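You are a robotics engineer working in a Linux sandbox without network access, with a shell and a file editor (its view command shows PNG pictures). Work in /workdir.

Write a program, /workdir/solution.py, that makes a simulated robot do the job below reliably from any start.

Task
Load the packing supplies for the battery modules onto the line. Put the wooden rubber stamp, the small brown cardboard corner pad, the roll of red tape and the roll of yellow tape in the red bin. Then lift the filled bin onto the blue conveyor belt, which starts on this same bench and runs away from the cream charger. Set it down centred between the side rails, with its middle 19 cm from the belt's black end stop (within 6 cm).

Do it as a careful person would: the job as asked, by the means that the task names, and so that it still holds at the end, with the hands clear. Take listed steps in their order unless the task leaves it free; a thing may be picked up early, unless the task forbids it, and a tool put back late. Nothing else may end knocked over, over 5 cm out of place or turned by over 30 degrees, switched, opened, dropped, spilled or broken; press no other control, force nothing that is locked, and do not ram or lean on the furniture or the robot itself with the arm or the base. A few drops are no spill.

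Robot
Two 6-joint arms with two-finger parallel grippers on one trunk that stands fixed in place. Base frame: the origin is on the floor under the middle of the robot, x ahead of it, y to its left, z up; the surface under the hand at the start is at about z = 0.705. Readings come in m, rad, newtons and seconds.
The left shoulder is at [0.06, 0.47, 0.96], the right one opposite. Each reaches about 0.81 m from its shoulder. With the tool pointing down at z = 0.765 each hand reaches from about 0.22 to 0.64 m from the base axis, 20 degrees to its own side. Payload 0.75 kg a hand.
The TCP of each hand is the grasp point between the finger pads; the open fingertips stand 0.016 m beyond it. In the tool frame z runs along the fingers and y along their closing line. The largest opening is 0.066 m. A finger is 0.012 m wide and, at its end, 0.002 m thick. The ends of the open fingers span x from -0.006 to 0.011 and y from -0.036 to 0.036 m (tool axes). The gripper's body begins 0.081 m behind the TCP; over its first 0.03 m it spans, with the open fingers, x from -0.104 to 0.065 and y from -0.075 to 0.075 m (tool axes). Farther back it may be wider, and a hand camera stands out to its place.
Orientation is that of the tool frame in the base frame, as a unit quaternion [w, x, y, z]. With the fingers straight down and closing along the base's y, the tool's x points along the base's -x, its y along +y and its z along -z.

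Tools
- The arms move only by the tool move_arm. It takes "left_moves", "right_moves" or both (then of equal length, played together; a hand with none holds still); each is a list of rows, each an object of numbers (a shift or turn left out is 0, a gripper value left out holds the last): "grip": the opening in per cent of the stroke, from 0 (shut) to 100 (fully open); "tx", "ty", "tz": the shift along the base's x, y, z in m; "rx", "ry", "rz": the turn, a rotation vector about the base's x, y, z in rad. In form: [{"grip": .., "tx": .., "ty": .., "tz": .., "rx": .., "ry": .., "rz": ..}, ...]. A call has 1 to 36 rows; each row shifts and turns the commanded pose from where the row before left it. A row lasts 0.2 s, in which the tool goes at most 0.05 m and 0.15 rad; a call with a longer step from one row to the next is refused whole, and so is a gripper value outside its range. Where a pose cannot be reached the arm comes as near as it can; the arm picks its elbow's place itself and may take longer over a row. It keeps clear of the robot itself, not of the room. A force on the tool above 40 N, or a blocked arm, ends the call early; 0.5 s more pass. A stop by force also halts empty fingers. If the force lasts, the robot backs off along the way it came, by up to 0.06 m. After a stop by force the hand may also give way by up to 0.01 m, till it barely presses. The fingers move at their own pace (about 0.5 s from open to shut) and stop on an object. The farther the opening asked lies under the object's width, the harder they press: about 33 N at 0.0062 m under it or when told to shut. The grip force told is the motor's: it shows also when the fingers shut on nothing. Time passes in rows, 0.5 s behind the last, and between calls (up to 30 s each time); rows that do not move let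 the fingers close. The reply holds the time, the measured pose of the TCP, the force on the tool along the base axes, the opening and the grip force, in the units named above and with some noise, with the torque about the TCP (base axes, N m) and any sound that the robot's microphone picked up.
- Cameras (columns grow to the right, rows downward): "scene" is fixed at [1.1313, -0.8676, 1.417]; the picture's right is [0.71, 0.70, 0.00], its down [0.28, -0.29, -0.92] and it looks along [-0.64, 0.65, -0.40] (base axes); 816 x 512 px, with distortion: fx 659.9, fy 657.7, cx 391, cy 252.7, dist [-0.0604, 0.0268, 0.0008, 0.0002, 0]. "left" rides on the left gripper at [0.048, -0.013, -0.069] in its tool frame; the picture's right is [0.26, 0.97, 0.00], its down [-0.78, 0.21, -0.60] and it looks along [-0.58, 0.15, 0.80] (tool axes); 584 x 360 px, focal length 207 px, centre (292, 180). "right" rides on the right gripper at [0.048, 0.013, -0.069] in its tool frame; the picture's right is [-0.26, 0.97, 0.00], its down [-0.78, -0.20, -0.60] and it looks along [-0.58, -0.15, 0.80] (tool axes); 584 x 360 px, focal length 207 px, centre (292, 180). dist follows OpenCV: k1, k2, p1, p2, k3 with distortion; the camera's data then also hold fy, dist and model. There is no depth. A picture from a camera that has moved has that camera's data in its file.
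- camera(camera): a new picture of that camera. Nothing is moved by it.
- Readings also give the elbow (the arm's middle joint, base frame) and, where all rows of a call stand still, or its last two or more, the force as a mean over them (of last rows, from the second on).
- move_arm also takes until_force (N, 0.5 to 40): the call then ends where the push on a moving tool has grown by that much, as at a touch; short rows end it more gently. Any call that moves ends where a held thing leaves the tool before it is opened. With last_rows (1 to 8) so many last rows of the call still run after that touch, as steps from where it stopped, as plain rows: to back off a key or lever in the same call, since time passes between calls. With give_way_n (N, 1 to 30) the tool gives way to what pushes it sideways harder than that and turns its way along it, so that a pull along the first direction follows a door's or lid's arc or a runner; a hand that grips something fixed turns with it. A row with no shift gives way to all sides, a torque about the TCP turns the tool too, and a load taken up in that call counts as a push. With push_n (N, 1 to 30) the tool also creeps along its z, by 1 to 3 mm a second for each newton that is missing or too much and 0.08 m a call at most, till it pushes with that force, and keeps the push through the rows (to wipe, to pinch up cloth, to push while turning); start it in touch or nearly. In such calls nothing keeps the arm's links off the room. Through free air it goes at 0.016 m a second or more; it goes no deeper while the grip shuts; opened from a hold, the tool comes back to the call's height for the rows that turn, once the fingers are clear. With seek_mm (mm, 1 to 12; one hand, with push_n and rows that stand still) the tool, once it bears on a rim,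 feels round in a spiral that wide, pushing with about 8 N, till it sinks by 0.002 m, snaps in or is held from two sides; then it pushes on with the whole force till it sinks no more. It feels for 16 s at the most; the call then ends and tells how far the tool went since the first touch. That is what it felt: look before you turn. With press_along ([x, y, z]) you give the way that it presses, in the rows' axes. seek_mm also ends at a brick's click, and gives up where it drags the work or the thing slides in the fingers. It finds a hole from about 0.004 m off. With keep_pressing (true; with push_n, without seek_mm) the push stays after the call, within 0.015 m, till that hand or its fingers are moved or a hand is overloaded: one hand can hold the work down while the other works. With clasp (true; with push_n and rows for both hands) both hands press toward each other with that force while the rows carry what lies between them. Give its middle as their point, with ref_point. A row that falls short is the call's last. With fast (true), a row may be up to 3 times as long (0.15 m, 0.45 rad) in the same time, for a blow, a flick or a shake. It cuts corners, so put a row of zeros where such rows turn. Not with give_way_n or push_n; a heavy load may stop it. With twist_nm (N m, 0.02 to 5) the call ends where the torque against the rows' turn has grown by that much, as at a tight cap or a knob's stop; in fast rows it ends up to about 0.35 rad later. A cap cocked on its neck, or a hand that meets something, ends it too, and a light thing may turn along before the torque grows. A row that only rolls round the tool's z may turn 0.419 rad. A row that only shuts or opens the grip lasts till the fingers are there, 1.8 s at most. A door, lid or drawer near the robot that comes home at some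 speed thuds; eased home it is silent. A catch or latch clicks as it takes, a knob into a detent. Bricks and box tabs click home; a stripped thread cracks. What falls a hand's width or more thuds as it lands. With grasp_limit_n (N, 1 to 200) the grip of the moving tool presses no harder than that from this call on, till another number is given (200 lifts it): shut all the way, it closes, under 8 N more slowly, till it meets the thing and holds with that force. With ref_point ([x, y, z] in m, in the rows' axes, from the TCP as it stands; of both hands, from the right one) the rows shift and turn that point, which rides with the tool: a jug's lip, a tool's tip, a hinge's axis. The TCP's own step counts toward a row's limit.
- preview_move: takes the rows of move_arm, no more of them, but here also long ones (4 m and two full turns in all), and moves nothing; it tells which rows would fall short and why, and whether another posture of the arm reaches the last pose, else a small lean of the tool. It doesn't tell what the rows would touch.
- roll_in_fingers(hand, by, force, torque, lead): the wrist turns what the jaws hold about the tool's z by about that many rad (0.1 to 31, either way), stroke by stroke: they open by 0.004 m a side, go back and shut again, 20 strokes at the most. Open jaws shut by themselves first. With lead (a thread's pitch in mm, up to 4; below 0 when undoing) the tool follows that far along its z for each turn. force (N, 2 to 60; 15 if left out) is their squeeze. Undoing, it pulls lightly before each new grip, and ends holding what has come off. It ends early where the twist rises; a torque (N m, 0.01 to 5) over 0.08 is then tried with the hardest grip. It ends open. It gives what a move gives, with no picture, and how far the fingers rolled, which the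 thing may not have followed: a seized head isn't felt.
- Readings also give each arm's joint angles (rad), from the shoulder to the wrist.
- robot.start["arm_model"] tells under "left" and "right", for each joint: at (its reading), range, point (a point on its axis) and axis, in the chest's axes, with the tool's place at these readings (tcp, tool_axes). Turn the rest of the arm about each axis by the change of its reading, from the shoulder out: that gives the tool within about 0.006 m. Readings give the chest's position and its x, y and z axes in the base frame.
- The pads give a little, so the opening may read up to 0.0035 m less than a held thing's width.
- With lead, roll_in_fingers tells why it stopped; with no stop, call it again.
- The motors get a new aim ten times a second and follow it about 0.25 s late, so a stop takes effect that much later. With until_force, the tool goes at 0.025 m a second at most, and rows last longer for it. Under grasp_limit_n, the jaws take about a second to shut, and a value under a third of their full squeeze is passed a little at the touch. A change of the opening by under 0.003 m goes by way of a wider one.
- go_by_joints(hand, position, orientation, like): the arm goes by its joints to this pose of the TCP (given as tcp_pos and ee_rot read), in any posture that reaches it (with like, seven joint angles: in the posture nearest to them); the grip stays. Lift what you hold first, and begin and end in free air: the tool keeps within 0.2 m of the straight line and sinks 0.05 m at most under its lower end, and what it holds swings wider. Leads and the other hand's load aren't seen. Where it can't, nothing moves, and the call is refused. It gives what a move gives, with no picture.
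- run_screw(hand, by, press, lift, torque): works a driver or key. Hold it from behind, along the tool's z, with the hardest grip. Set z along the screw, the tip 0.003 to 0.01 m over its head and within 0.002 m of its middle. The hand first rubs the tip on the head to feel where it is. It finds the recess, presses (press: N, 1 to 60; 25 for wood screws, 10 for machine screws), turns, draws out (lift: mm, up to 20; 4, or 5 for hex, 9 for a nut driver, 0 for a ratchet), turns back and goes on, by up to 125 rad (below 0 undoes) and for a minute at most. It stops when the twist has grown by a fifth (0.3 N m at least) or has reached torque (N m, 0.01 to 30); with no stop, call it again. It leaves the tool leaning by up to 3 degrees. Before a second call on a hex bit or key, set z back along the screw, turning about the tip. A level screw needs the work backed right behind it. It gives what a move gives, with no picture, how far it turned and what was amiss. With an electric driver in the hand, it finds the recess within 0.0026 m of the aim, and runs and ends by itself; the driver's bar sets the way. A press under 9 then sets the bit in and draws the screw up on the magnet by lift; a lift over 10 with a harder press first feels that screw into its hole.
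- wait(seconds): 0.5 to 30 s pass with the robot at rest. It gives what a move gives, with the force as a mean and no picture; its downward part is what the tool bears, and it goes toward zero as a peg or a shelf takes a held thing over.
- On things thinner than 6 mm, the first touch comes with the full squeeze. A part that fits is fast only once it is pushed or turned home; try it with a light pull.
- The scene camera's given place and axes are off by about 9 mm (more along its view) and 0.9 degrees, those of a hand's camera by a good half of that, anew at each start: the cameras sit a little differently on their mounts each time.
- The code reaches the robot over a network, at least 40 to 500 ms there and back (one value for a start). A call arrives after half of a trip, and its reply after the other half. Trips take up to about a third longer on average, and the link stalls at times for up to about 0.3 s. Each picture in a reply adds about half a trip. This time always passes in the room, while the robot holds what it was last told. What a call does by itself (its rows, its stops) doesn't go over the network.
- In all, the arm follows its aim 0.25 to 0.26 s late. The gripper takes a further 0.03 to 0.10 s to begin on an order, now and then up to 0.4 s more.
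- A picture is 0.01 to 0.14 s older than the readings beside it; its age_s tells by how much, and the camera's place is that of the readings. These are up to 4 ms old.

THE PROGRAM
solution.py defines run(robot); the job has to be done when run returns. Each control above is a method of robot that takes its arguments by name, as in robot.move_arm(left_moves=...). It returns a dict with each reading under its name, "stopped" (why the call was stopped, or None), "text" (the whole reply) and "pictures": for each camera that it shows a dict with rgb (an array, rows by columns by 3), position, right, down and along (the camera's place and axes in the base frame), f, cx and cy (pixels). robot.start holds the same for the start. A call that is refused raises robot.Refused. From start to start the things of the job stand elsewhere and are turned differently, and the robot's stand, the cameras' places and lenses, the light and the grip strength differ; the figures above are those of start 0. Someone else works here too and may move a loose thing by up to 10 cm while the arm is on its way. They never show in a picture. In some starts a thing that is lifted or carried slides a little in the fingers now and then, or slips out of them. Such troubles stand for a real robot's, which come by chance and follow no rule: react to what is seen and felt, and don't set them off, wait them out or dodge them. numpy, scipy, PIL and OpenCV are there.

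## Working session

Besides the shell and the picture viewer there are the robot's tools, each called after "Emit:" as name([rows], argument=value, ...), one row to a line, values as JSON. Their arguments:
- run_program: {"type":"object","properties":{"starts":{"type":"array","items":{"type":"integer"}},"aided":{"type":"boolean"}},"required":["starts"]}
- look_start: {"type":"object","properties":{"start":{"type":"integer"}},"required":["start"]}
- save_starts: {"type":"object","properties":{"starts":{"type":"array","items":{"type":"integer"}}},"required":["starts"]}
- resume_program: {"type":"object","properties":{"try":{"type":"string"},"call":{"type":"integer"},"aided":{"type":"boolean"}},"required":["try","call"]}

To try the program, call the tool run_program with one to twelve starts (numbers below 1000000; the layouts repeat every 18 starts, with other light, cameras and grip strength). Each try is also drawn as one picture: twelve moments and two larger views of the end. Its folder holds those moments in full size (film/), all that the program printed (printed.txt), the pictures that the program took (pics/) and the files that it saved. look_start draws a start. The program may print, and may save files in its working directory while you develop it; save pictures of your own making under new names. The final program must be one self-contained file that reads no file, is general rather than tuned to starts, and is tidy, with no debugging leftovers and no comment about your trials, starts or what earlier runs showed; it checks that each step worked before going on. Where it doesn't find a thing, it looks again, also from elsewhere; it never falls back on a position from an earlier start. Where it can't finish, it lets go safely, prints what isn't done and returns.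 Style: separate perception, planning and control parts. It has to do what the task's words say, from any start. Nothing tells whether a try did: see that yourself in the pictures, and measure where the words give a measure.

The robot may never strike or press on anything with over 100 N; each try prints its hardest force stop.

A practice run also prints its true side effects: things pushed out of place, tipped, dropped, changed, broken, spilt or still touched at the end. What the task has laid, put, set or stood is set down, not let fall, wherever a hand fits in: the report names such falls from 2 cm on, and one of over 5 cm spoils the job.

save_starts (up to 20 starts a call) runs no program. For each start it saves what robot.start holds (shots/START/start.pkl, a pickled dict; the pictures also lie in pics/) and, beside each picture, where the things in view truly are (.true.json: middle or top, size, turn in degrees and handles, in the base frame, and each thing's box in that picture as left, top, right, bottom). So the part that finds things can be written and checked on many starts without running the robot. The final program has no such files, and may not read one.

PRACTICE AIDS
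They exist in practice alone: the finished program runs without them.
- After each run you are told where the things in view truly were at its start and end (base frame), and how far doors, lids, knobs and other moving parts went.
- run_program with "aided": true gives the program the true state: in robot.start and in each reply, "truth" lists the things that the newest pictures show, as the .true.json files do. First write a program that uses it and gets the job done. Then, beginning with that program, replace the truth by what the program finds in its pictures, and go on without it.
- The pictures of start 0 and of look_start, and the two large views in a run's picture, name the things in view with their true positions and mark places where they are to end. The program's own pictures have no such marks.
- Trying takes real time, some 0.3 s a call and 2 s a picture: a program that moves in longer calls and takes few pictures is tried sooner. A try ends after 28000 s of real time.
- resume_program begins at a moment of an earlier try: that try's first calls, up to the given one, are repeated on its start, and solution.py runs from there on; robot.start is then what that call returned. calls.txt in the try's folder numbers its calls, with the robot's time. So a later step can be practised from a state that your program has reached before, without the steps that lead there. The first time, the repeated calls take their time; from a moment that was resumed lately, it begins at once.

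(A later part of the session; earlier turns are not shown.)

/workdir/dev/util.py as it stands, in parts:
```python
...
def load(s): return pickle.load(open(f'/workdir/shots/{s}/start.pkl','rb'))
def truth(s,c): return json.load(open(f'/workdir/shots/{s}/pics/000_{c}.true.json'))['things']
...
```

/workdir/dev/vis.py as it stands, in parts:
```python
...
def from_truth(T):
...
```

```bash
cd /workdir; ls; ls dev runs shots shots/0 shots/0/pics; wc -l dev/*.py; cat dev/util.py; cat dev/f.py
```

```text
dev
pics
runs
shots
solution.py
start0
dev:
a.py
b.py
c.py
d.py
e.py
f.py
g.py
m0.png
m1.png
m2.png
poses.pkl
summ.py
util.py
vis.py
z.png
z.py
z2.png

runs:
002_start3
003_start14
003_start20
003_start3
003_start9
004_start3
005_start14
005_start3
005_start9

shots:
0
1
10
11
12
13
14
15
16
17
2
3
4
5
6
7
8
9

shots/0:
pics
start.pkl

shots/0/pics:
000_left.json
000_left.png
000_left.true.json
000_right.json
000_right.png
000_right.true.json
000_scene.json
000_scene.png
000_scene.true.json
   17 dev/a.py
   26 dev/b.py
   52 dev/c.py
   29 dev/d.py
   24 dev/e.py
   28 dev/f.py
   23 dev/g.py
   21 dev/summ.py
   43 dev/util.py
  164 dev/vis.py
   14 dev/z.py
  441 total
import pickle, json, numpy as np, cv2
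from scipy.spatial.transform import Rotation as Rot
from scipy.optimize import least_squares
def load(s): return pickle.load(open(f'/workdir/shots/{s}/start.pkl','rb'))
def truth(s,c): return json.load(open(f'/workdir/shots/{s}/pics/000_{c}.true.json'))['things']
def camRT(p):
    R=np.array([p['right'],p['down'],p['along']],float).T
    u,_,v=np.linalg.svd(R); return u@v, np.array(p['position'],float)
def proj(p,R,t,X):
    c=(np.asarray(X)-t)@R
    z=np.maximum(c[...,2],1e-3)
    x,y=c[...,0]/z,c[...,1]/z
    if 'dist' in p and p['dist'] is not None:
        k1,k2,p1,p2,k3=p['dist']; r2=x*x+y*y; d=1+k1*r2+k2*r2*r2+k3*r2**3
        x,y=x*d+2*p1*x*y+p2*(r2+2*x*x), y*d+p1*(r2+2*y*y)+2*p2*x*y
    return np.stack([p['f']*x+p['cx'],p.get('fy',p['f'])*y+p['cy']],-1)
def Rz(a): c,s=np.cos(a),np.sin(a); return np.array([[c,-s,0],[s,c,0],[0,0,1]])
def pts(th):
    sx,sy,sz=np.array(th['size'])/2
    if 'tape' in th['name']:
        a=np.linspace(0,2*np.pi,48); P=np.array([[sx*np.cos(t),sx*np.sin(t),z] for t in a for z in (-sz,sz)])
    elif 'stamp' in th['name']:
        P=[[x,y,z] for x in(-sx,sx) for y in(-sy,sy) for z in(-sz,-sz+0.02)]
        for a in np.linspace(0,2*np.pi,24):
            for b in np.linspace(-1.5,1.57,10): P.append([0.016*np.cos(a)*np.cos(b),0.016*np.sin(a)*np.cos(b),sz-0.016+0.016*np.sin(b)])
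        P=np.array(P)
    else: P=np.array([[x,y,z] for x in(-sx,sx) for y in(-sy,sy) for z in(-sz,sz)])
    return P@Rz(np.radians(th['yaw'])).T+th['centre']
def boxfit(p,things,verbose=False):
    R0,t0=camRT(p); H,W=p['rgb'].shape[:2]
    T=[(pts(t),np.array(t['box'],float),t['name']) for t in things if 'box' in t and 'size' in t and len(t['size'])==3 and t.get('tilt',0)==0]
    def res(x,v=False):
        R=Rot.from_rotvec(x[:3]).as_matrix()@R0; t=t0+x[3:]; r=[]
        for P,b,n in T:
            if ((P-t0)@R0)[:,2].min()<0.03: continue
            u=proj(p,R,t,P); bb=np.r_[u.min(0),u.max(0)]
            ok=np.array([b[0]>1,b[1]>1,b[2]<W-2,b[3]<H-2])
            if v: print('    ',n,np.round(bb-b,1),ok)
            r+=list((bb-b)[ok])
        return np.r_[r,x[3:]/0.02,x[:3]/0.2]
    s=least_squares(res,np.zeros(6),loss='soft_l1')
    if verbose: res(s.x,True)
    return s.x,np.sqrt(np.mean(s.fun**2)),len(s.fun)-6
from vis import *
import pickle
np.set_printoptions(suppress=True,precision=1,linewidth=170)
IDX=[0,1,3,4,5,6]
def quat(q): return Rotation.from_quat([q[1],q[2],q[3],q[0]]).as_matrix()
def chain(m,q):
    R=np.eye(3); t=np.zeros(3); ax=[]; pt=[]
    for k,i in enumerate(IDX):
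        a=unit(np.array(m['axis'][i])); p=np.array(m['point'][i])+[0,0,0.96]
        ax.append(R@a); pt.append(R@p+t)
        Q=rotvec(a*(q[k]-m['at'][i])); t=t+R@(p-Q@p); R=R@Q
    tcp=R@(np.array(m['tcp'])+[0,0,.96])+t; ax=np.array(ax)
    return tcp,R@np.array(m['tool_axes']).T,np.vstack([ax.T,np.cross(ax,tcp-np.array(pt)).T])
def ik(m,q,p,R):
    for _ in range(10):
        p1,R1,J=chain(m,q); q=q+np.linalg.solve(J,np.r_[Rotation.from_matrix(R@R1.T).as_rotvec(),p-p1])
    return q
if __name__=='__main__':
  for run in (3,9,14):
    st,L=pickle.load(open(f'../runs/003_start{run}/log.pkl','rb')); prev={h:np.array(st[h+'_joint angles'])[IDX] for h in('left','right')}
    mx=0;mr=0
    for h,cmd,r,c,s in L[:26]:
        m=st['arm_model'][h]; q=np.array(r[h+'_joint angles'])[IDX]; p,R,J=chain(m,q)
        mx=max(mx,np.linalg.norm(p-r[h+'_tcp_pos'])); mr=max(mr,Rotation.from_matrix(R@quat(r[h+'_ee_rot']).T).magnitude())
        qc=ik(m,q,*cmd)
        if run<14: print(run,h[0],''.join('+' if d>0.03 else '-' if d<-0.03 else '0' for d in q-prev[h]),(q-qc)*1000,q[1:3])
        prev[h]=q
    print('fk err',mx,mr)
```

```bash
cd /workdir; cat dev/vis.py
```

```text
import numpy as np, cv2
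from scipy.spatial import ConvexHull
from scipy.spatial.transform import Rotation
from scipy.ndimage import map_coordinates
UP=np.array([0,0,1.])
def rotvec(w): return Rotation.from_rotvec(w).as_matrix()
def rot_z(a): return rotvec([0,0,a])
def unit(v): return v/np.maximum(np.linalg.norm(v,axis=-1,keepdims=True),1e-12)
def box(xs,ys,zs): return np.array([[x,y,z] for x in xs for y in ys for z in zs],float)
def lathe(profile,n=32):
    a=np.arange(n)*2*np.pi/n
    return np.vstack([np.c_[r*np.cos(a),r*np.sin(a),np.full(n,z)] for r,z in profile])
def along(a,b,step):
    n=max(1,int(round(np.linalg.norm(b-a)/step)))
    return a+np.outer((np.arange(n)+0.5)/n,b-a)
class Shape:
    """Convex pieces; rows of `rims` are point, tangent and the normals of the two faces that meet there."""
    def __init__(self,pieces,step,outline=True,marks=()):
        self.pieces=pieces; self.planes=[]; rims=[]
        for pts in pieces:
            h=ConvexHull(pts); self.planes.append(np.unique(h.equations.round(7),axis=0))
            if not outline: continue
            for i,(tri,nbs) in enumerate(zip(h.simplices,h.neighbors)):
                for k,j in enumerate(nbs):
                    n0,n1=h.equations[i,:3],h.equations[j,:3]
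                    if j>i and n0@n1<0.9999:
                        a,b=pts[np.delete(tri,k)]
                        rims+=[np.r_[p,unit(b-a),n0,n1] for p in along(a,b,step)]
        self.rims=np.array(rims).reshape(-1,4,3)
        m=[]
        for a,b,face,out in marks:
            a,b=np.array(a,float),np.array(b,float); m+=[np.r_[p,unit(b-a),face,out] for p in along(a,b,step)]
        self.marks=np.array(m).reshape(-1,4,3)
def rect(x0,x1,y0,y1,z): return np.array([[x0,y0,z],[x1,y0,z],[x1,y1,z],[x0,y1,z]],float)
def loop(pts,sign=1): return [(a,b,UP,sign*np.cross(unit(b-a),UP)) for a,b in zip(pts,np.roll(pts,-1,0))]
def belt_shape(W=0.115,N=0.06,F=0.02,S=0.025,E=-0.19):
    X,Y=np.eye(3)[:2]; y1=0.5
    return Shape([box((-W-.005,-W),(E-.02,y1),(-.055,N)),box((W+.003,W+.008),(E-.02,y1),(-.055,F)),box((-W,W),(E-.02,E),(-.055,S))],0.012,False,
      [((-.11,E+.03,0),(-.11,y1,0),X,-X),((-W,E+.03,N),(-W,y1,N),-X,-X),((.11,E+.03,0),(.11,y1,0),-X,X),((W+.003,E+.03,F),(W+.003,y1,F),X,X),((-W+.02,E,0),(W-.02,E,0),Y,-Y),((-W+.02,E,S),(W-.02,E,S),-Y,-Y)])
BOARDS=[(-0.2,-0.0767),(-0.0617,0.0617),(0.0767,0.2)]
def bin_shape(W=0.083,L=0.138,H=0.12,F=0.063,t=0.004):
    return Shape([box((-W,-W+t),(-L,L),(0,H)),box((W-t,W),(-L,L),(0,H)),box((-W,W),(L-t,L),(0,H)),box((-W,W),(-L,-L+t),(0,F)),box((-W,W),(-L,L),(0,0.004))],0.008)
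SH={'pallet':Shape([box((-.2,.2),(-.2,.2),(0,.066))],0.012,False,[m for a,b in BOARDS for m in loop(rect(a,b,-.2,.2,.066))]),'belt':belt_shape(),
 'bin':bin_shape(),
 'tape':Shape([lathe([(0.031,0),(0.031,0.019)])],0.006),
 'pad':Shape([box((-.045,.045),(-.025,.025),(0,.018))],0.005),
 'stamp':Shape([box((-.030,.030),(-.0145,.0145),(0.001,.017)),lathe([(0.007,0.0226),(0.007,0.04)],12),lathe([(0.008,0.04),(0.0145,0.053),(0.0158,0.062),(0.013,0.071),(0.006,0.076)],16)],0.005)}
class Thing:
    def __init__(s,name,shape,cue,p,R): s.name,s.shape,s.cue,s.p,s.R=name,shape,cue,np.array(p,float),R
    def depth(s,o,d):
        o=(o-s.p)@s.R; d=d@s.R; best=np.full(len(d),np.inf)
        for pl in s.shape.planes:
            den=d@pl[:,:3].T; t=-(pl[:,:3]@o+pl[:,3])/np.where(abs(den)<1e-9,1e-9,den)
            near=np.where(den<0,t,0).max(1); far=np.where(den>=0,t,np.inf).min(1)
            best=np.where(near<far,np.minimum(best,near),best)
        return best
class View:
    def __init__(s,pic):
        s.rgb=pic['rgb']; s.h,s.w=s.rgb.shape[:2]
        s.K=np.array([[pic['f'],0,pic['cx']],[0,pic.get('fy',pic['f']),pic['cy']],[0,0,1]],float)
        s.dist=np.array(pic.get('dist',np.zeros(5)),float)
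        s.R=Rotation.from_matrix(np.array([pic['right'],pic['down'],pic['along']]).T).as_matrix(); s.p=np.array(pic['position'],float)
        s.R0,s.p0=s.R.copy(),s.p.copy()
        l=np.log(cv2.GaussianBlur(s.rgb.astype(np.float32),(0,0),0.8)+10)
        a,b=l[...,0]-l[...,1],l[...,1]-l[...,2]
        grey=(abs(a)<0.15)&(abs(b)<0.15)&(l[...,1]>np.log(100))
        if grey.sum()>500: a=a-np.median(a[grey]); b=b-np.median(b[grey])
        s.a,s.b,s.l=a,b,l
        s.lin=np.exp(l)
        s.cues={'red':np.clip(a-0.5*np.maximum(b,0),0,0.9),'yellow':np.clip(b-a,0,1),'wood':np.maximum(l[...,0],4.3)*1.2,'brown':np.clip(a+b,0,0.6)*1.5,'blue':np.clip(-b,0,0.6)*1.5,'orange':np.clip(a+b,0,1.0)}
        s.free=np.ones((s.h,s.w),bool)
    def project(s,X):
        c=(X-s.p)@s.R; z=np.maximum(c[...,2],1e-3); x,y=c[...,0]/z,c[...,1]/z
        if s.dist.any():
            k1,k2,p1,p2,k3=s.dist; r=np.minimum(x*x+y*y,2); d=1+r*(k1+r*(k2+r*k3))
            x,y=x*d+2*p1*x*y+p2*(r+2*x*x),y*d+p1*(r+2*y*y)+2*p2*x*y
        return np.stack([s.K[0,0]*x+s.K[0,2],s.K[1,1]*y+s.K[1,2]],-1)-0.5
    def rays(s,uv):
        xy=cv2.undistortPoints((np.asarray(uv,float)+0.5).reshape(-1,1,2),s.K,s.dist).reshape(-1,2)
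        return unit(np.c_[xy,np.ones(len(xy))])@s.R.T
    def sees(s,uv,m=3):
        u,v=uv[...,0],uv[...,1]; ok=(u>m)&(v>m)&(u<s.w-1-m)&(v<s.h-1-m)
        return ok&s.free[np.where(ok,v+.5,0).astype(int),np.where(ok,u+.5,0).astype(int)]
def look_up(img,uv): return map_coordinates(img,[uv[...,1],uv[...,0]],order=1,mode='nearest')
def outline(view,thing,things):
    """world points on the visible outline, pixel, pixel normal, and d(pixel along normal)/d(point)"""
    eye=(view.p-thing.p)@thing.R; r,m=thing.shape.rims,thing.shape.marks
    f=np.einsum('nk,njk->nj',eye-r[:,0],r[:,2:]); r=r[f[:,0]*f[:,1]<0]
    m=m[np.einsum('nk,nk->n',eye-m[:,0],m[:,2])>0]
    e=np.vstack([r,m]); mark=np.arange(len(e))>=len(r)
    n=unit(np.cross(e[:,0]-eye,e[:,1])); out=np.where(mark[:,None],e[:,3],e[:,2]+e[:,3])
    n*=np.sign(np.einsum('nk,nk->n',n,out))[:,None]
    P,T,n=e[:,0]@thing.R.T+thing.p,e[:,1]@thing.R.T,n@thing.R.T
    uv=view.project(P); ok=view.sees(uv)&((P-view.p)@view.R[:,2]>0.02)
    P,T,n,uv,mark=P[ok],T[ok],n[ok],uv[ok],mark[ok]
    if not len(P): return P,uv,uv,P
    t=unit(view.project(P+1e-4*T)-uv); nn=np.c_[t[:,1],-t[:,0]]
    g=np.einsum('nk,nk->n',view.project(P+1e-4*n)-uv,nn)/1e-4
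    nn*=np.sign(g)[:,None]; G=n*abs(g)[:,None]
    dist=np.linalg.norm(P-view.p,axis=1); din,dout=view.rays(uv-2*nn),view.rays(uv+2.5*nn); d0=unit(P-view.p)
    ok=mark|np.isinf(thing.depth(view.p,dout))
    ok&=thing.depth(view.p,d0)>dist-0.004
    for o in things:
        if o is thing: continue
        a,b=o.depth(view.p,din),o.depth(view.p,dout)
        ok&=(np.minimum(a,b)>dist-0.002) if o.name not in('pallet','belt') else o.depth(view.p,d0)>dist-0.003
        if o.cue==thing.cue: ok&=np.isinf(b)
    return P[ok],uv[ok],nn[ok],G[ok]
def match(view,cue,uv,nn,reach):
    s=np.arange(-reach-2,reach+2.01,0.5); line=uv[:,None]+s[None,:,None]*nn[:,None]
    f=look_up(view.cues[cue],line); step=(f[:,:-6]-f[:,6:])*view.sees(line,1)[:,:-6]*view.sees(line,1)[:,6:]; s=s[3:-3]
    k=np.argmax(np.minimum(step,0.5)*np.exp(-0.5*(s/reach)**2)+0.2*step,1); i=np.arange(len(k))
    good=(step[i,k]>0.1)&(k>0)&(k<len(s)-1)
    lum=np.stack([look_up(view.lin[...,c],line) for c in range(3)],-1)
    gr=np.linalg.norm(lum[:,2:-4]-lum[:,4:-2],axis=-1)**2*(abs(s[None]-s[k][:,None])<=1.5)
    off=(gr*s).sum(1)/np.maximum(gr.sum(1),1e-9)
    return off,good
def coarse(view,things,span=8,step=1.0):
    parts=[(t.cue,*outline(view,t,things)[:3]) for t in things]
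    g=np.radians(np.arange(-span,span+.01,step)); W=np.stack(np.meshgrid(g,g,g[::2],indexing='ij'),-1).reshape(-1,3)
    H=view.K@rotvec(W).transpose(0,2,1)@np.linalg.inv(view.K); score=np.zeros(len(W))
    for cue,P,uv,nn in parts:
        if not len(uv): continue
        k=max(1,len(uv)//80); uv,nn=uv[::k],nn[::k]
        img=cv2.GaussianBlur(view.cues[cue],(0,0),1.2); v=[]; ok=True
        for q in (uv-3*nn,uv+3*nn):
            h=np.c_[q,np.ones(len(q))]@H.transpose(0,2,1); q=h[...,:2]/h[...,2:]; o=view.sees(q,1); ok=ok&o
            q=np.where(o[...,None],q+.5,0).astype(int); v.append(img[q[...,1],q[...,0]])
        score+=(np.clip(v[0]-v[1],-.2,.4)*ok).sum(1)
    view.R=view.R@rotvec(W[np.argmax(score)])
def fit_camera(view,things,reaches=(10,8,6,4,3,3,2,2),sp=0.02,sr=0.1):
    for reach in reaches:
        J,r=[],[]
        for t in things:
            P,uv,nn,G=outline(view,t,things)
            if not len(P): continue
            off,good=match(view,t.cue,uv,nn,reach)
            J.append(np.c_[-np.cross(P-view.p,G),-G][good]); r.append(off[good])
        J,r=np.vstack(J),np.concatenate(r); x=np.zeros(6)
        x0=np.r_[Rotation.from_matrix(view.R@view.R0.T).as_rotvec(),view.p-view.p0]; L=np.diag([sr**-2]*3+[sp**-2]*3)
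        for _ in range(5):
            w=1/(1+((r-J@x)/(0.3*reach))**2)**2*0.5
            A=J.T@(J*w[:,None])+L; x=np.linalg.solve(A,J.T@(w*r)-L@x0)
        view.R=rotvec(x[:3])@view.R; view.p=view.p+x[3:]
    e=r-J@x
    return np.mean(abs(e)<1),len(e),np.linalg.inv(A)
def draw(view,things,scale=2):
    im=cv2.resize(view.rgb,None,fx=scale,fy=scale,interpolation=cv2.INTER_CUBIC)
    im[cv2.resize(view.free.astype(np.uint8),None,fx=scale,fy=scale)==0]+=np.array([0,20,40],np.uint8)
    for t in things:
        for q in outline(view,t,things)[1]: cv2.circle(im,tuple(np.round(((q+.5)*scale-.5)*8).astype(int)),8,(0,255,0),-1,shift=3)
    return im
def from_truth(T):
    out=[]
    for t in T:
        if 'loading' in t['name']: out.append(Thing('belt',SH['belt'],'blue',t['top'],np.eye(3)))
        if 'centre' not in t or 'size' not in t: continue
        n=t['name']; p=np.r_[t['centre'][:2],t['foot_top_z'][0]]; R=rot_z(np.radians(t['yaw']))
        if 'pallet' in n: out.append(Thing('pallet',SH['pallet'],'wood',p,rot_z(np.radians(t['yaw']-90))))
        elif 'bin' in n: out.append(Thing('bin',SH['bin'],'red',p,R))
        elif 'stamp' in n: out.append(Thing('stamp',SH['stamp'],'orange',p,R))
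        elif 'pad' in n: out.append(Thing('pad',SH['pad'],'brown',p,R))
        elif 'tape' in n: out.append(Thing('yellow',SH['tape'],'yellow',p,R) if p[2]>0.75 else Thing('red',SH['tape'],'red',p,R))
    return out
```

View /workdir/start0/pics/000_scene.png

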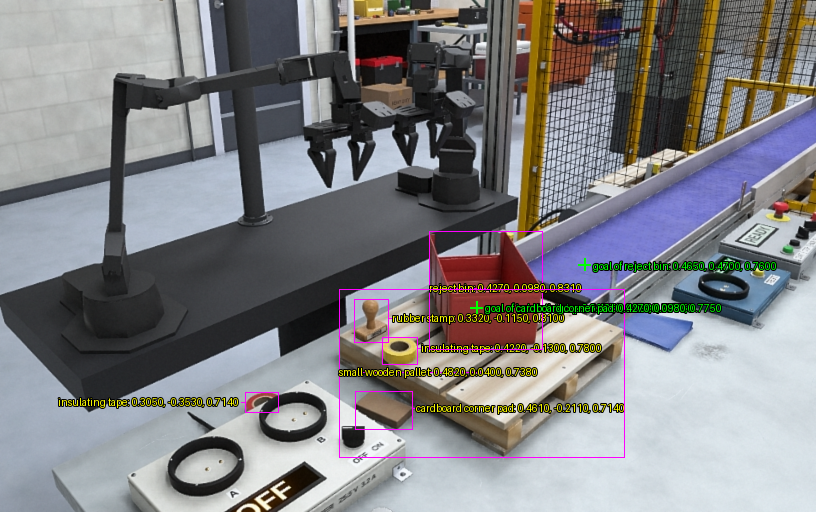

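View /workdir/start0/pics/000_right.png

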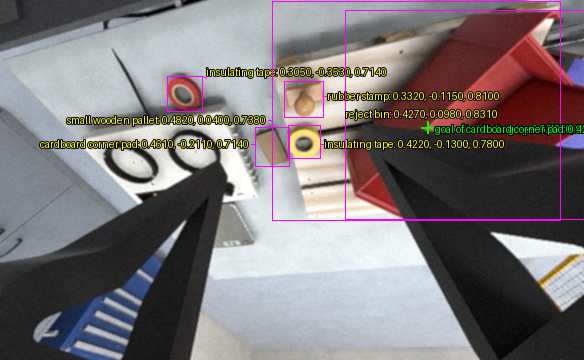

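View /workdir/start0/pics/000_left.png

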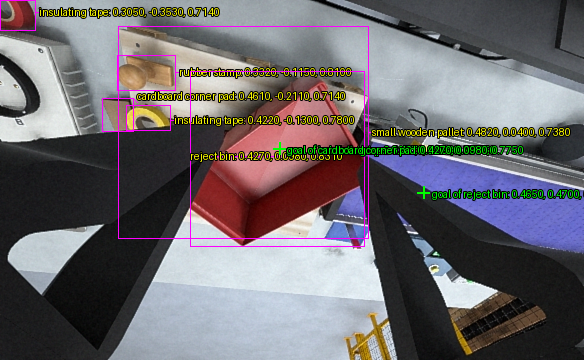

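```bash
cd /workdir/dev; cat summ.py; python summ.py; python -c "
from util import *
for t in truth(0,'scene'): print(t)
s=load(0); print(s['arm_model'])
"
```

```text
import pickle, json, numpy as np
from PIL import Image
for s in range(18):
    d=pickle.load(open(f'shots/{s}/start.pkl','rb'))
    seen=[]
    for c in ('scene','left','right'):
      for x in json.load(open(f'shots/{s}/pics/000_{c}.true.json'))['things']:
        x.pop('box',None); x.pop('foot_top_z',None); x.pop('tilt',None); x.pop('handles',None)
        if x not in seen: seen.append(x)
    p=d['pictures']['scene']
    if s>=4:
      print('---',s, p['position'], p['along'], p['f'])
      for x in seen:
        if x['name']=='reject bin' and 'top' in x: continue
        print('   ',*x.values())
for k in range(3):
    im=Image.new('RGB',(816*2,512*3))
    for i in range(6):
        d=pickle.load(open(f'shots/{k*6+i}/start.pkl','rb'))
        im.paste(Image.fromarray(d['pictures']['scene']['rgb']),((i%2)*816,(i//2)*512))
    im.save(f'dev/m{k}.png')
{'name': 'rubber stamp', 'centre': [0.332, -0.115, 0.81], 'size': [0.062, 0.032, 0.078], 'yaw': 90.0, 'tilt': 0, 'foot_top_z': [0.771, 0.849], 'handles': [[0.332, -0.115, 0.832]], 'box': [354, 299, 388, 342]}
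{'name': 'reject bin', 'top': [0.427, 0.098, 0.775], 'size': [0.156, 0.266], 'yaw': -131.0}
{'name': 'insulating tape', 'centre': [0.422, -0.13, 0.78], 'size': [0.062, 0.062, 0.019], 'yaw': 90.0, 'tilt': 0, 'foot_top_z': [0.771, 0.79], 'box': [382, 337, 417, 364]}
{'name': 'insulating tape', 'centre': [0.305, -0.353, 0.714], 'size': [0.062, 0.062, 0.019], 'yaw': 38.0, 'tilt': 0, 'foot_top_z': [0.705, 0.724], 'box': [245, 392, 278, 412]}
{'name': 'cardboard corner pad', 'centre': [0.461, -0.211, 0.714], 'size': [0.09, 0.05, 0.018], 'yaw': -171.0, 'tilt': 0, 'foot_top_z': [0.705, 0.723], 'box': [355, 391, 412, 429]}
{'name': 'reject bin', 'centre': [0.427, 0.098, 0.831], 'size': [0.17, 0.28, 0.12], 'yaw': -131.0, 'tilt': 0, 'foot_top_z': [0.771, 0.891], 'handles': [[0.324, 0.188, 0.833]], 'box': [429, 231, 542, 349]}
{'name': 'conveyor loading spot', 'top': [0.465, 0.47, 0.76], 'size': [0.15, 0.21], 'yaw': 90.0}
{'name': 'small wooden pallet', 'centre': [0.482, 0.04, 0.738], 'size': [0.4, 0.4, 0.066], 'yaw': 90.0, 'tilt': 0, 'foot_top_z': [0.705, 0.771], 'box': [339, 289, 624, 457]}
{'left': {'at': [1.05837, 0.3276, 0.0, 1.06605, 0.00087, 1.75999, 1.0568], 'range': [[-3.05433, 3.05433], [-1.81514, 1.22173], [0.0, 0.0], [0.03491, 3.10669], [-3.05433, 3.05433], [-1.8326, 2.19911], [-3.05433, 3.05433]], 'point': [[0.06, 0.47, -0.048], [0.06, 0.47, 0.0], [0.06, 0.47, 0.0], [0.135, 0.3367, 0.2649], [0.2315, 0.1652, 0.3001], [0.2798, 0.0794, 0.3178], [0.2791, 0.0804, 0.213]], 'axis': [[0.0, 0.0, -1.0], [0.8715, 0.4903, 0.0], [0.0, 0.0, 0.0], [0.8715, 0.4903, 0.0], [-0.4827, 0.8579, -0.1762], [0.8716, 0.4902, -0.0008], [0.0066, -0.0102, 0.9999]], 'slides': [False, False, False, False, False, False, False], 'tcp': [0.2785, 0.0814, 0.118], 'tool_axes': [[-1.0, 0.0009, 0.0059], [0.001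, 0.9999, 0.0102], [-0.0058, 0.0102, -0.9999]]}, 'right': {'at': [1.04423, 0.17977, 0.0, 1.28107, 0.00279, 1.69297, 1.04353], 'range': [[-3.05433, 3.05433], [-1.81514, 1.22173], [0.0, 0.0], [0.03491, 3.10669], [-3.05433, 3.05433], [-1.8326, 2.19911], [-3.05433, 3.05433]], 'point': [[0.06, -0.47, -0.0481], [0.06, -0.47, 0.0], [0.06, -0.47, 0.0], [0.1164, -0.373, 0.2845], [0.2163, -0.2011, 0.3064], [0.2663, -0.1152, 0.3174], [0.2654, -0.1161, 0.2127]], 'axis': [[0.0, 0.0, 1.0], [-0.8645, 0.5026, 0.0], [0.0, 0.0, 0.0], [-0.8645, 0.5026, 0.0], [0.4995, 0.8593, 0.1097], [-0.8647, 0.5023, 0.0027], [-0.0085, -0.0093, -0.9999]], 'slides': [False, False, False, False, False, False, False], 'tcp': [0.2646, -0.117, 0.1177], 'tool_axes': [[-1.0, -0.0003, 0.0078], [-0.0003, 1.0, -0.0093], [-0.0077, -0.0093, -0.9999]]}}Traceback (most recent call last):
  File "/workdir/dev/summ.py", line 4, in <module>
    d=pickle.load(open(f'shots/{s}/start.pkl','rb'))
                  ~~~~^^^^^^^^^^^^^^^^^^^^^^^^^^^^^
FileNotFoundError: [Errno 2] No such file or directory: 'shots/0/start.pkl'
```

```bash
cd /workdir/dev; cat > tab.py <<'E'
from util import *
from vis import *
def world(s):
    T={}
    for c in ('scene','left','right'):
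        for t in from_truth(truth(s,c)): T[t.name]=t
    return T
if __name__=='__main__':
  for s in range(18):
    T=world(s); f=lambda n:'%s %.3f %.3f %4.0f'%(n[:3],*T[n].p[:2],np.degrees(np.arctan2(T[n].R[1,0],T[n].R[0,0]))) if n in T else n+' --'
    d=lambda n,sg:np.hypot(T[n].p[0]-0.06,T[n].p[1]-sg*0.47) if n in T else 0
    print(s,' | '.join(f(n) for n in('belt','pallet','bin','stamp','pad','red','yellow')))
    print('       R:',' '.join('%.2f'%d(n,-1) for n in('bin','stamp','pad','red','yellow')),'  L:',' '.join('%.2f'%d(n,1) for n in('belt','bin','stamp','pad','red','yellow')))
E
python tab.py; cat ../solution.py; sed -n 1,60p ../runs/004_start3/printed.txt | cut -c1-250
```

```text
0 bel 0.465 0.470    0 | pal 0.482 0.040    0 | bin 0.427 0.098 -131 | sta 0.332 -0.115   90 | pad 0.461 -0.211 -171 | red 0.305 -0.353   38 | yel 0.422 -0.130   90
       R: 0.68 0.45 0.48 0.27 0.50   L: 0.41 0.52 0.65 0.79 0.86 0.70
1 bel 0.565 0.470    0 | pallet -- | bin 0.496 0.073  -70 | sta 0.406 -0.112  -56 | pad 0.619 -0.226   21 | red 0.347 -0.226   28 | yel 0.513 -0.130   90
       R: 0.70 0.50 0.61 0.38 0.57   L: 0.50 0.59 0.68 0.89 0.75 0.75
2 bel 0.565 0.470    0 | pal 0.521 0.040    0 | bin 0.439 0.115   99 | sta 0.351 -0.116  168 | pad 0.409 -0.319   98 | red 0.302 -0.244   -1 | yel 0.461 -0.130   90
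       R: 0.70 0.46 0.38 0.33 0.53   L: 0.50 0.52 0.65 0.86 0.75 0.72
3 bel 0.515 0.470    0 | pal 0.519 0.040    0 | bin 0.441 0.116  -72 | sta 0.376 -0.123  134 | pad 0.502 -0.233  180 | red 0.325 -0.333   11 | yel 0.459 -0.130   90
       R: 0.70 0.47 0.50 0.30 0.52   L: 0.46 0.52 0.67 0.83 0.85 0.72
4 belt -- | pal 0.513 0.040    0 | bin 0.544 0.097  -20 | sta 0.362 0.006  -64 | pad 0.449 -0.217   31 | red 0.302 -0.314  -58 | yel 0.453 -0.130   90
       R: 0.75 0.56 0.46 0.29 0.52   L: 0.00 0.61 0.55 0.79 0.82 0.72
5 bel 0.465 0.470    0 | pallet -- | bin 0.503 0.068 -107 | sta 0.398 -0.093  155 | pad 0.655 -0.277   23 | red 0.287 -0.253  -90 | yel 0.496 -0.130   90
       R: 0.70 0.51 0.63 0.31 0.55   L: 0.41 0.60 0.66 0.96 0.76 0.74
6 bel 0.465 0.470    0 | pal 0.526 0.040    0 | bin 0.441 0.099  105 | sta 0.382 -0.102  -69 | pad 0.570 -0.236  -23 | red 0.303 -0.236 -134 | yel 0.466 -0.130   90
       R: 0.68 0.49 0.56 0.34 0.53   L: 0.41 0.53 0.66 0.87 0.75 0.72
7 bel 0.515 0.470    0 | pal 0.491 0.040    0 | bin 0.413 0.076 -118 | sta 0.330 -0.128   15 | pad 0.423 -0.218 -169 | red 0.308 -0.343   40 | yel 0.431 -0.130   90
       R: 0.65 0.44 0.44 0.28 0.50   L: 0.46 0.53 0.66 0.78 0.85 0.71
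8 bel 0.565 0.520    0 | pal 0.526 0.090    0 | bin 0.467 0.116  -96 | sta 0.358 -0.081 -140 | pad 0.601 -0.162  -15 | red 0.311 -0.249  150 | yel 0.466 -0.080   90
       R: 0.71 0.49 0.62 0.33 0.56   L: 0.51 0.54 0.63 0.83 0.76 0.68
9 bel 0.565 0.470    0 | pal 0.490 0.040    0 | bin 0.400 0.080 -180 | sta 0.340 -0.115   90 | pad 0.450 -0.230 -180 | red 0.340 -0.220   90 | yel 0.430 -0.130   90
       R: 0.65 0.45 0.46 0.38 0.50   L: 0.50 0.52 0.65 0.80 0.74 0.70
10 bel 0.565 0.470    0 | pal 0.521 0.040    0 | bin 0.438 0.067  108 | sta 0.371 -0.123 -119 | pad 0.542 -0.228   17 | red 0.347 -0.263  -27 | yel 0.461 -0.130   90
       R: 0.66 0.47 0.54 0.35 0.53   L: 0.50 0.55 0.67 0.85 0.79 0.72
11 bel 0.465 0.470    0 | pallet -- | bin 0.577 0.053  -66 | sta 0.416 -0.132   23 | pad 0.564 -0.204    7 | red 0.309 -0.185   49 | yel 0.516 -0.130   90
       R: 0.74 0.49 0.57 0.38 0.57   L: 0.41 0.66 0.70 0.84 0.70 0.75
12 bel 0.515 0.470    0 | pal 0.531 0.040    0 | bin 0.493 0.121  -73 | sta 0.388 -0.113   31 | pad 0.555 -0.229  -16 | red 0.286 -0.237  -47 | yel 0.471 -0.130   90
       R: 0.73 0.48 0.55 0.32 0.53   L: 0.46 0.56 0.67 0.86 0.74 0.73
13 bel 0.615 0.520    0 | pal 0.576 0.090    0 | bin 0.519 0.152  -54 | sta 0.404 -0.083   81 | pad 0.559 -0.171   98 | red 0.402 -0.220   94 | yel 0.516 -0.080   90
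       R: 0.77 0.52 0.58 0.42 0.60   L: 0.56 0.56 0.65 0.81 0.77 0.71
14 bel 0.465 0.470    0 | pal 0.449 0.040    0 | bin 0.399 0.042  -85 | sta 0.307 -0.130 -169 | pad 0.417 -0.233 -161 | red 0.268 -0.339  -50 | yel 0.389 -0.130   90
       R: 0.61 0.42 0.43 0.25 0.47   L: 0.41 0.55 0.65 0.79 0.84 0.68
15 bel 0.615 0.470    0 | pallet -- | bin 0.588 0.029   92 | sta 0.512 -0.131 -135 | pad 0.676 -0.223  -27 | red 0.401 -0.296 -129 | yel 0.606 -0.130   90
       R: 0.73 0.56 0.66 0.38 0.64   L: 0.55 0.69 0.75 0.93 0.84 0.81
16 bel 0.665 0.470    0 | pallet -- | bin 0.473 0.110 -156 | sta 0.410 -0.136   26 | pad 0.428 -0.218 -173 | red 0.437 -0.315   72 | yel 0.499 -0.130   90
       R: 0.71 0.48 0.45 0.41 0.56   L: 0.60 0.55 0.70 0.78 0.87 0.74
17 bel 0.565 0.470    0 | pal 0.559 0.040    0 | bin 0.482 0.098  170 | sta 0.416 -0.127   16 | pad 0.608 -0.229   31 | red 0.325 -0.215    0 | yel 0.499 -0.130   90
       R: 0.71 0.49 0.60 0.37 0.56   L: 0.50 0.56 0.70 0.89 0.73 0.74
import numpy as np, pickle, time
from scipy.spatial.transform import Rotation as Rot
LOG=[]
DOWN=np.diag([-1.,1,-1])
def ori(yaw=0,tilt=0,az=0):
    a=np.radians(az)
    return Rot.from_rotvec(np.radians(tilt)*np.array([np.sin(a),-np.cos(a),0])).as_matrix()@Rot.from_euler('z',yaw,degrees=True).as_matrix()@DOWN
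def run(robot):
    cmd={}; rng=np.random.default_rng(1)
    for h,s in(('left',1),('right',-1)):
        cmd[h]=(np.array([0.4,s*0.35,1.0]),DOWN)
        r=robot.go_by_joints(hand=h,position=list(cmd[h][0]),orientation=[0,0,1,0])
    print(r['text']); LOG.append((dict(cmd),r,0))
    par={h:np.array([*cmd[h][0],0,0]) for h in cmd}
    for k in range(90):
        mv={}; size=rng.choice([0,0.004,0.01,0.03,0.08,0.15]); n=max(1,int(size/0.012))
        for h,s in(('left',1),('right',-1)):
            while True:
                x=par[h]+rng.uniform(-1,1,5)*size*np.array([1,1,1,250,100])
                R=ori(x[3]-s*20,x[4],-s*20); w=x[:3]-0.2*R[:,2]-[0.06,s*.47,.96]
                if 0.3<np.linalg.norm(w)<0.585 and 0.92<x[2]<1.05 and 0.28<s*x[1]<0.5 and x[0]>0.3 and abs(x[3])<70 and -10<x[4]<30: break
            par[h]=x; p0,R0=cmd[h]; cmd[h]=(x[:3],R)
            d=np.r_[x[:3]-p0,Rot.from_matrix(R@R0.T).as_rotvec()]; mv[h]=d
        n=int(max(1,max(max(np.linalg.norm(d[:3])/0.025,np.linalg.norm(d[3:])/0.1) for d in mv.values())+1))
        r=robot.move_arm(**{h+'_moves':[dict(zip(('tx','ty','tz','rx','ry','rz'),map(float,d/n)))]*n for h,d in mv.items()})
        if r['stopped']: print(k,r['stopped'])
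        LOG.append((dict(cmd),r,size))
    pickle.dump((robot.start['arm_model'],LOG),open('log.pkl','wb'))
d=0.500 err [-6.  -2.1 -0.1] [0.8 1.  0.5] F [-17.8, -2.3, 2.0] el 1.414 0.0659 0.0 None
d=0.540 err [-5.  -2.4 -2.6] [0.8 0.6 0.5] F [-24.8, -4.5, -0.5] el 1.164 0.0659 0.1 None
d=0.560 err [-3.4 -2.3 -1. ] [0.8 0.6 0.6] F [-27.6, -4.2, -0.8] el 0.997 0.0659 0.0 None
d=0.570 err [-3.7 -2.5 -2.5] [0.8 0.6 0.5] F [-29.7, -5.7, -0.9] el 0.909 0.0659 0.1 None
d=0.580 err [-4.1 -2.4 -2.5] [0.8 0.7 0.6] F [-32.5, -4.9, -1.4] el 0.813 0.0659 0.1 None
d=0.590 err [-3.6 -2.5 -2.8] [0.8 0.7 0.6] F [-35.2, -7.1, -0.6] el 0.688 0.0659 0.0 None
d=0.595 err [-3.9 -2.4 -3.7] [0.8 0.7 0.6] F [-29.7, -5.5, -1.3] el 0.62 0.0659 0.1 None
d=0.600 err [-4.1 -2.6 -3.6] [0.8 0.7 0.6] F [-37.0, -6.7, -1.2] el 0.534 0.0659 0.1 None
d=0.580 err [ -6.7  -2.8 -30.8] [0.3 3.  0.3] F [37.7, 5.5, -2.9] el 0.801 0.0659 0.1 None
d=0.550 err [ -6.5  -2.2 -27.1] [0.4 2.9 0.3] F [30.3, 5.9, -3.1] el 1.072 0.0659 0.1 None
[0. 0. 2.] err [ -6.5  -2.1 -27.4] [0.4 2.9 0.3] F [16.4, 3.4, -6.6] el 1.073 0.0659 0.1 None
[0. 0. 2.] err [ -6.6  -2.5 -28.8] [0.4 2.9 0.3] F [11.1, 1.8, -7.3] el 1.073 0.0659 0.0 None
[0. 0. 2.] err [ -6.8  -2.2 -30.1] [0.4 3.  0.3] F [10.2, 1.7, -8.0] el 1.072 0.0659 0.0 None
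[ 0.  0. -2.] err [ -6.7  -2.2 -27.3] [0.6 2.9 0.3] F [3.8, 1.1, -6.7] el 1.072 0.0659 0.1 None
[ 0.  0. -2.] err [ -6.7  -2.1 -24.7] [0.6 2.9 0.3] F [20.3, 3.5, -3.4] el 1.072 0.0659 0.1 None
[ 0.  0. -2.] err [ -5.8  -1.9 -21.8] [0.6 2.4 0.3] F [13.9, 1.7, -3.6] el 1.072 0.0659 0.1 None
[2. 0. 0.] err [ -7.6  -2.  -21.3] [0.6 2.4 0.3] F [-10.4, -1.2, -5.7] el 1.072 0.0659 0.2 None
[2. 0. 0.] err [ -5.8  -1.4 -14.5] [0.5 1.7 0.3] F [-12.6, -2.4, -3.5] el 1.052 0.0659 0.0 None
[2. 0. 0.] err [ -6.   -1.1 -11. ] [0.7 1.5 0.3] F [-19.4, -3.8, -3.0] el 1.042 0.0659 0.0 None
[2. 0. 0.] err [-4.2 -0.5 -3.5] [0.7 0.7 0.4] F [-26.5, -3.2, -1.4] el 1.018 0.0659 0.0 None
[2. 0. 0.] err [-4.1 -0.1 -2. ] [0.7 0.6 0.4] F [-28.5, -4.6, -1.0] el 1.004 0.0659 0.1 None
[0. 2. 0.] err [-3.9 -2.1 -1.9] [0.7 0.6 0.4] F [-16.8, -3.3, 1.6] el 1.002 0.0659 0.0 None
[0. 2. 0.] err [-3.9 -2.8 -2.8] [0.7 0.6 0.4] F [-27.8, -5.1, 0.8] el 1.0 0.0659 0.0 None
[0. 2. 0.] err [-3.5 -2.5 -2.6] [0.8 0.6 0.6] F [-27.9, -4.9, -0.8] el 0.993 0.0659 0.1 None
[ 0. -2.  0.] err [-3.4 -0.4 -2.6] [0.8 0.6 0.6] F [-12.3, -2.7, 0.8] el 0.993 0.0659 0.1 None
[ 0. -2.  0.] err [-3.1  0.4 -2.6] [0.7 0.6 0.4] F [-17.9, -2.5, 0.8] el 0.991 0.0659 0.1 None
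[ 0. -2.  0.] err [-2.3 -0.  -2.8] [0.7 0.6 0.4] F [-13.3, -1.4, 1.1] el 0.991 0.0659 0.0 None
[0 0 0] err [-2.3 -0.1 -3. ] [0.7 0.6 0.4] F [-11.5, -1.1, 1.3] el 0.991 0.0659 0.1 None
[0 0 0] err [-2.2 -0.2 -3.1] [0.7 0.6 0.4] F [-11.5, -0.9, 0.5] el 0.991 0.0659 0.0 None
 err [ 2.6  1.8 -0.4] [0.3 0.2 0. ] F [12.6, 5.3, 3.2] el 1.909 0.0659 0.1 None
above err [-2.6  2.1  3. ] [-0.1  0.1  0.2] F [-13.9, 10.1, -3.8] el 1.396 0.0659 0.1 None
     [([0.441, 0.116, 0.831], -72.0, 0, [0.771, 0.891])]
down err [-1.   1.   6.4] [-0.6 -0.6  0.2] F [3.8, -2.6, 5.8] el 1.634 0.0659 0.1 None
     [([0.441, 0.116, 0.831], -72.0, 0, [0.771, 0.891])]
shut err [-1.   1.5  5.4] [-0.5 -0.5  0.4] F [3.0, -1.2, 7.8] el 1.635 0.003 32.4 None
     [([0.441, 0.117, 0.831], -72.0, 0, [0.771, 0.891])]
up err [-4.2  4.1 -8.4] [0.3 0.5 0.4] F [-5.5, 3.7, -6.1] el 1.632 0.003 31.6 None
     [([0.437, 0.12, 0.832], -72.0, 1, [0.771, 0.893])]
up err [ -6.5   5.8 -14.4] [0.9 1.4 0.2] F [-1.9, 1.2, -2.7] el 1.614 0.0033 31.6 None
     [([0.434, 0.121, 0.831], -73.0, 0, [0.771, 0.892])]
up err [ -6.    5.3 -19.2] [ 1.3  2.1 -0.1] F [-1.1, 0.1, -11.8] el 1.583 0.0026 32.1 None
     [([0.434, 0.123, 0.839], -73.0, 6, [0.771, 0.907])]
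side err [-5.6  3.9 -3.9] [0.  0.5 0.1] F [-17.1, 10.9, -5.1] el 1.466 0.0026 32.3 None
     [([0.465, 0.121, 0.855], -73.0, 5, [0.786, 0.924])]
back err [ -3.1   5.8 -17.4] [ 1.2  1.9 -0. ] F [17.9, -12.2, -5.7] el 1.571 0.0026 32.1 None
     [([0.436, 0.124, 0.84], -73.0, 6, [0.771, 0.908])]
down err [ 0.5  2.  10.3] [-0.8 -0.7 -0.2] F [5.1, -1.5, 13.8] el 1.623 0.0026 32.0 None
     [([0.441, 0.117, 0.831], -73.0, 0, [0.771, 0.891])]
open err [ 0.5  1.8 10.5] [-0.8 -0.7 -0.2] F [-4.0, 3.0, -1.3] el 1.623 0.0659 0.1 None
     [([0.441, 0.116, 0.831], -73.0, 0, [0.771, 0.891])]
above err [ -3.2   4.  -14.8] [ 1.   1.3 -0.1] F [-0.1, 0.6, -9.1] el 1.419 0.0659 0.1 None
     [([0.441, 0.116, 0.831], -73.0, 0, [0.771, 0.891])]
```

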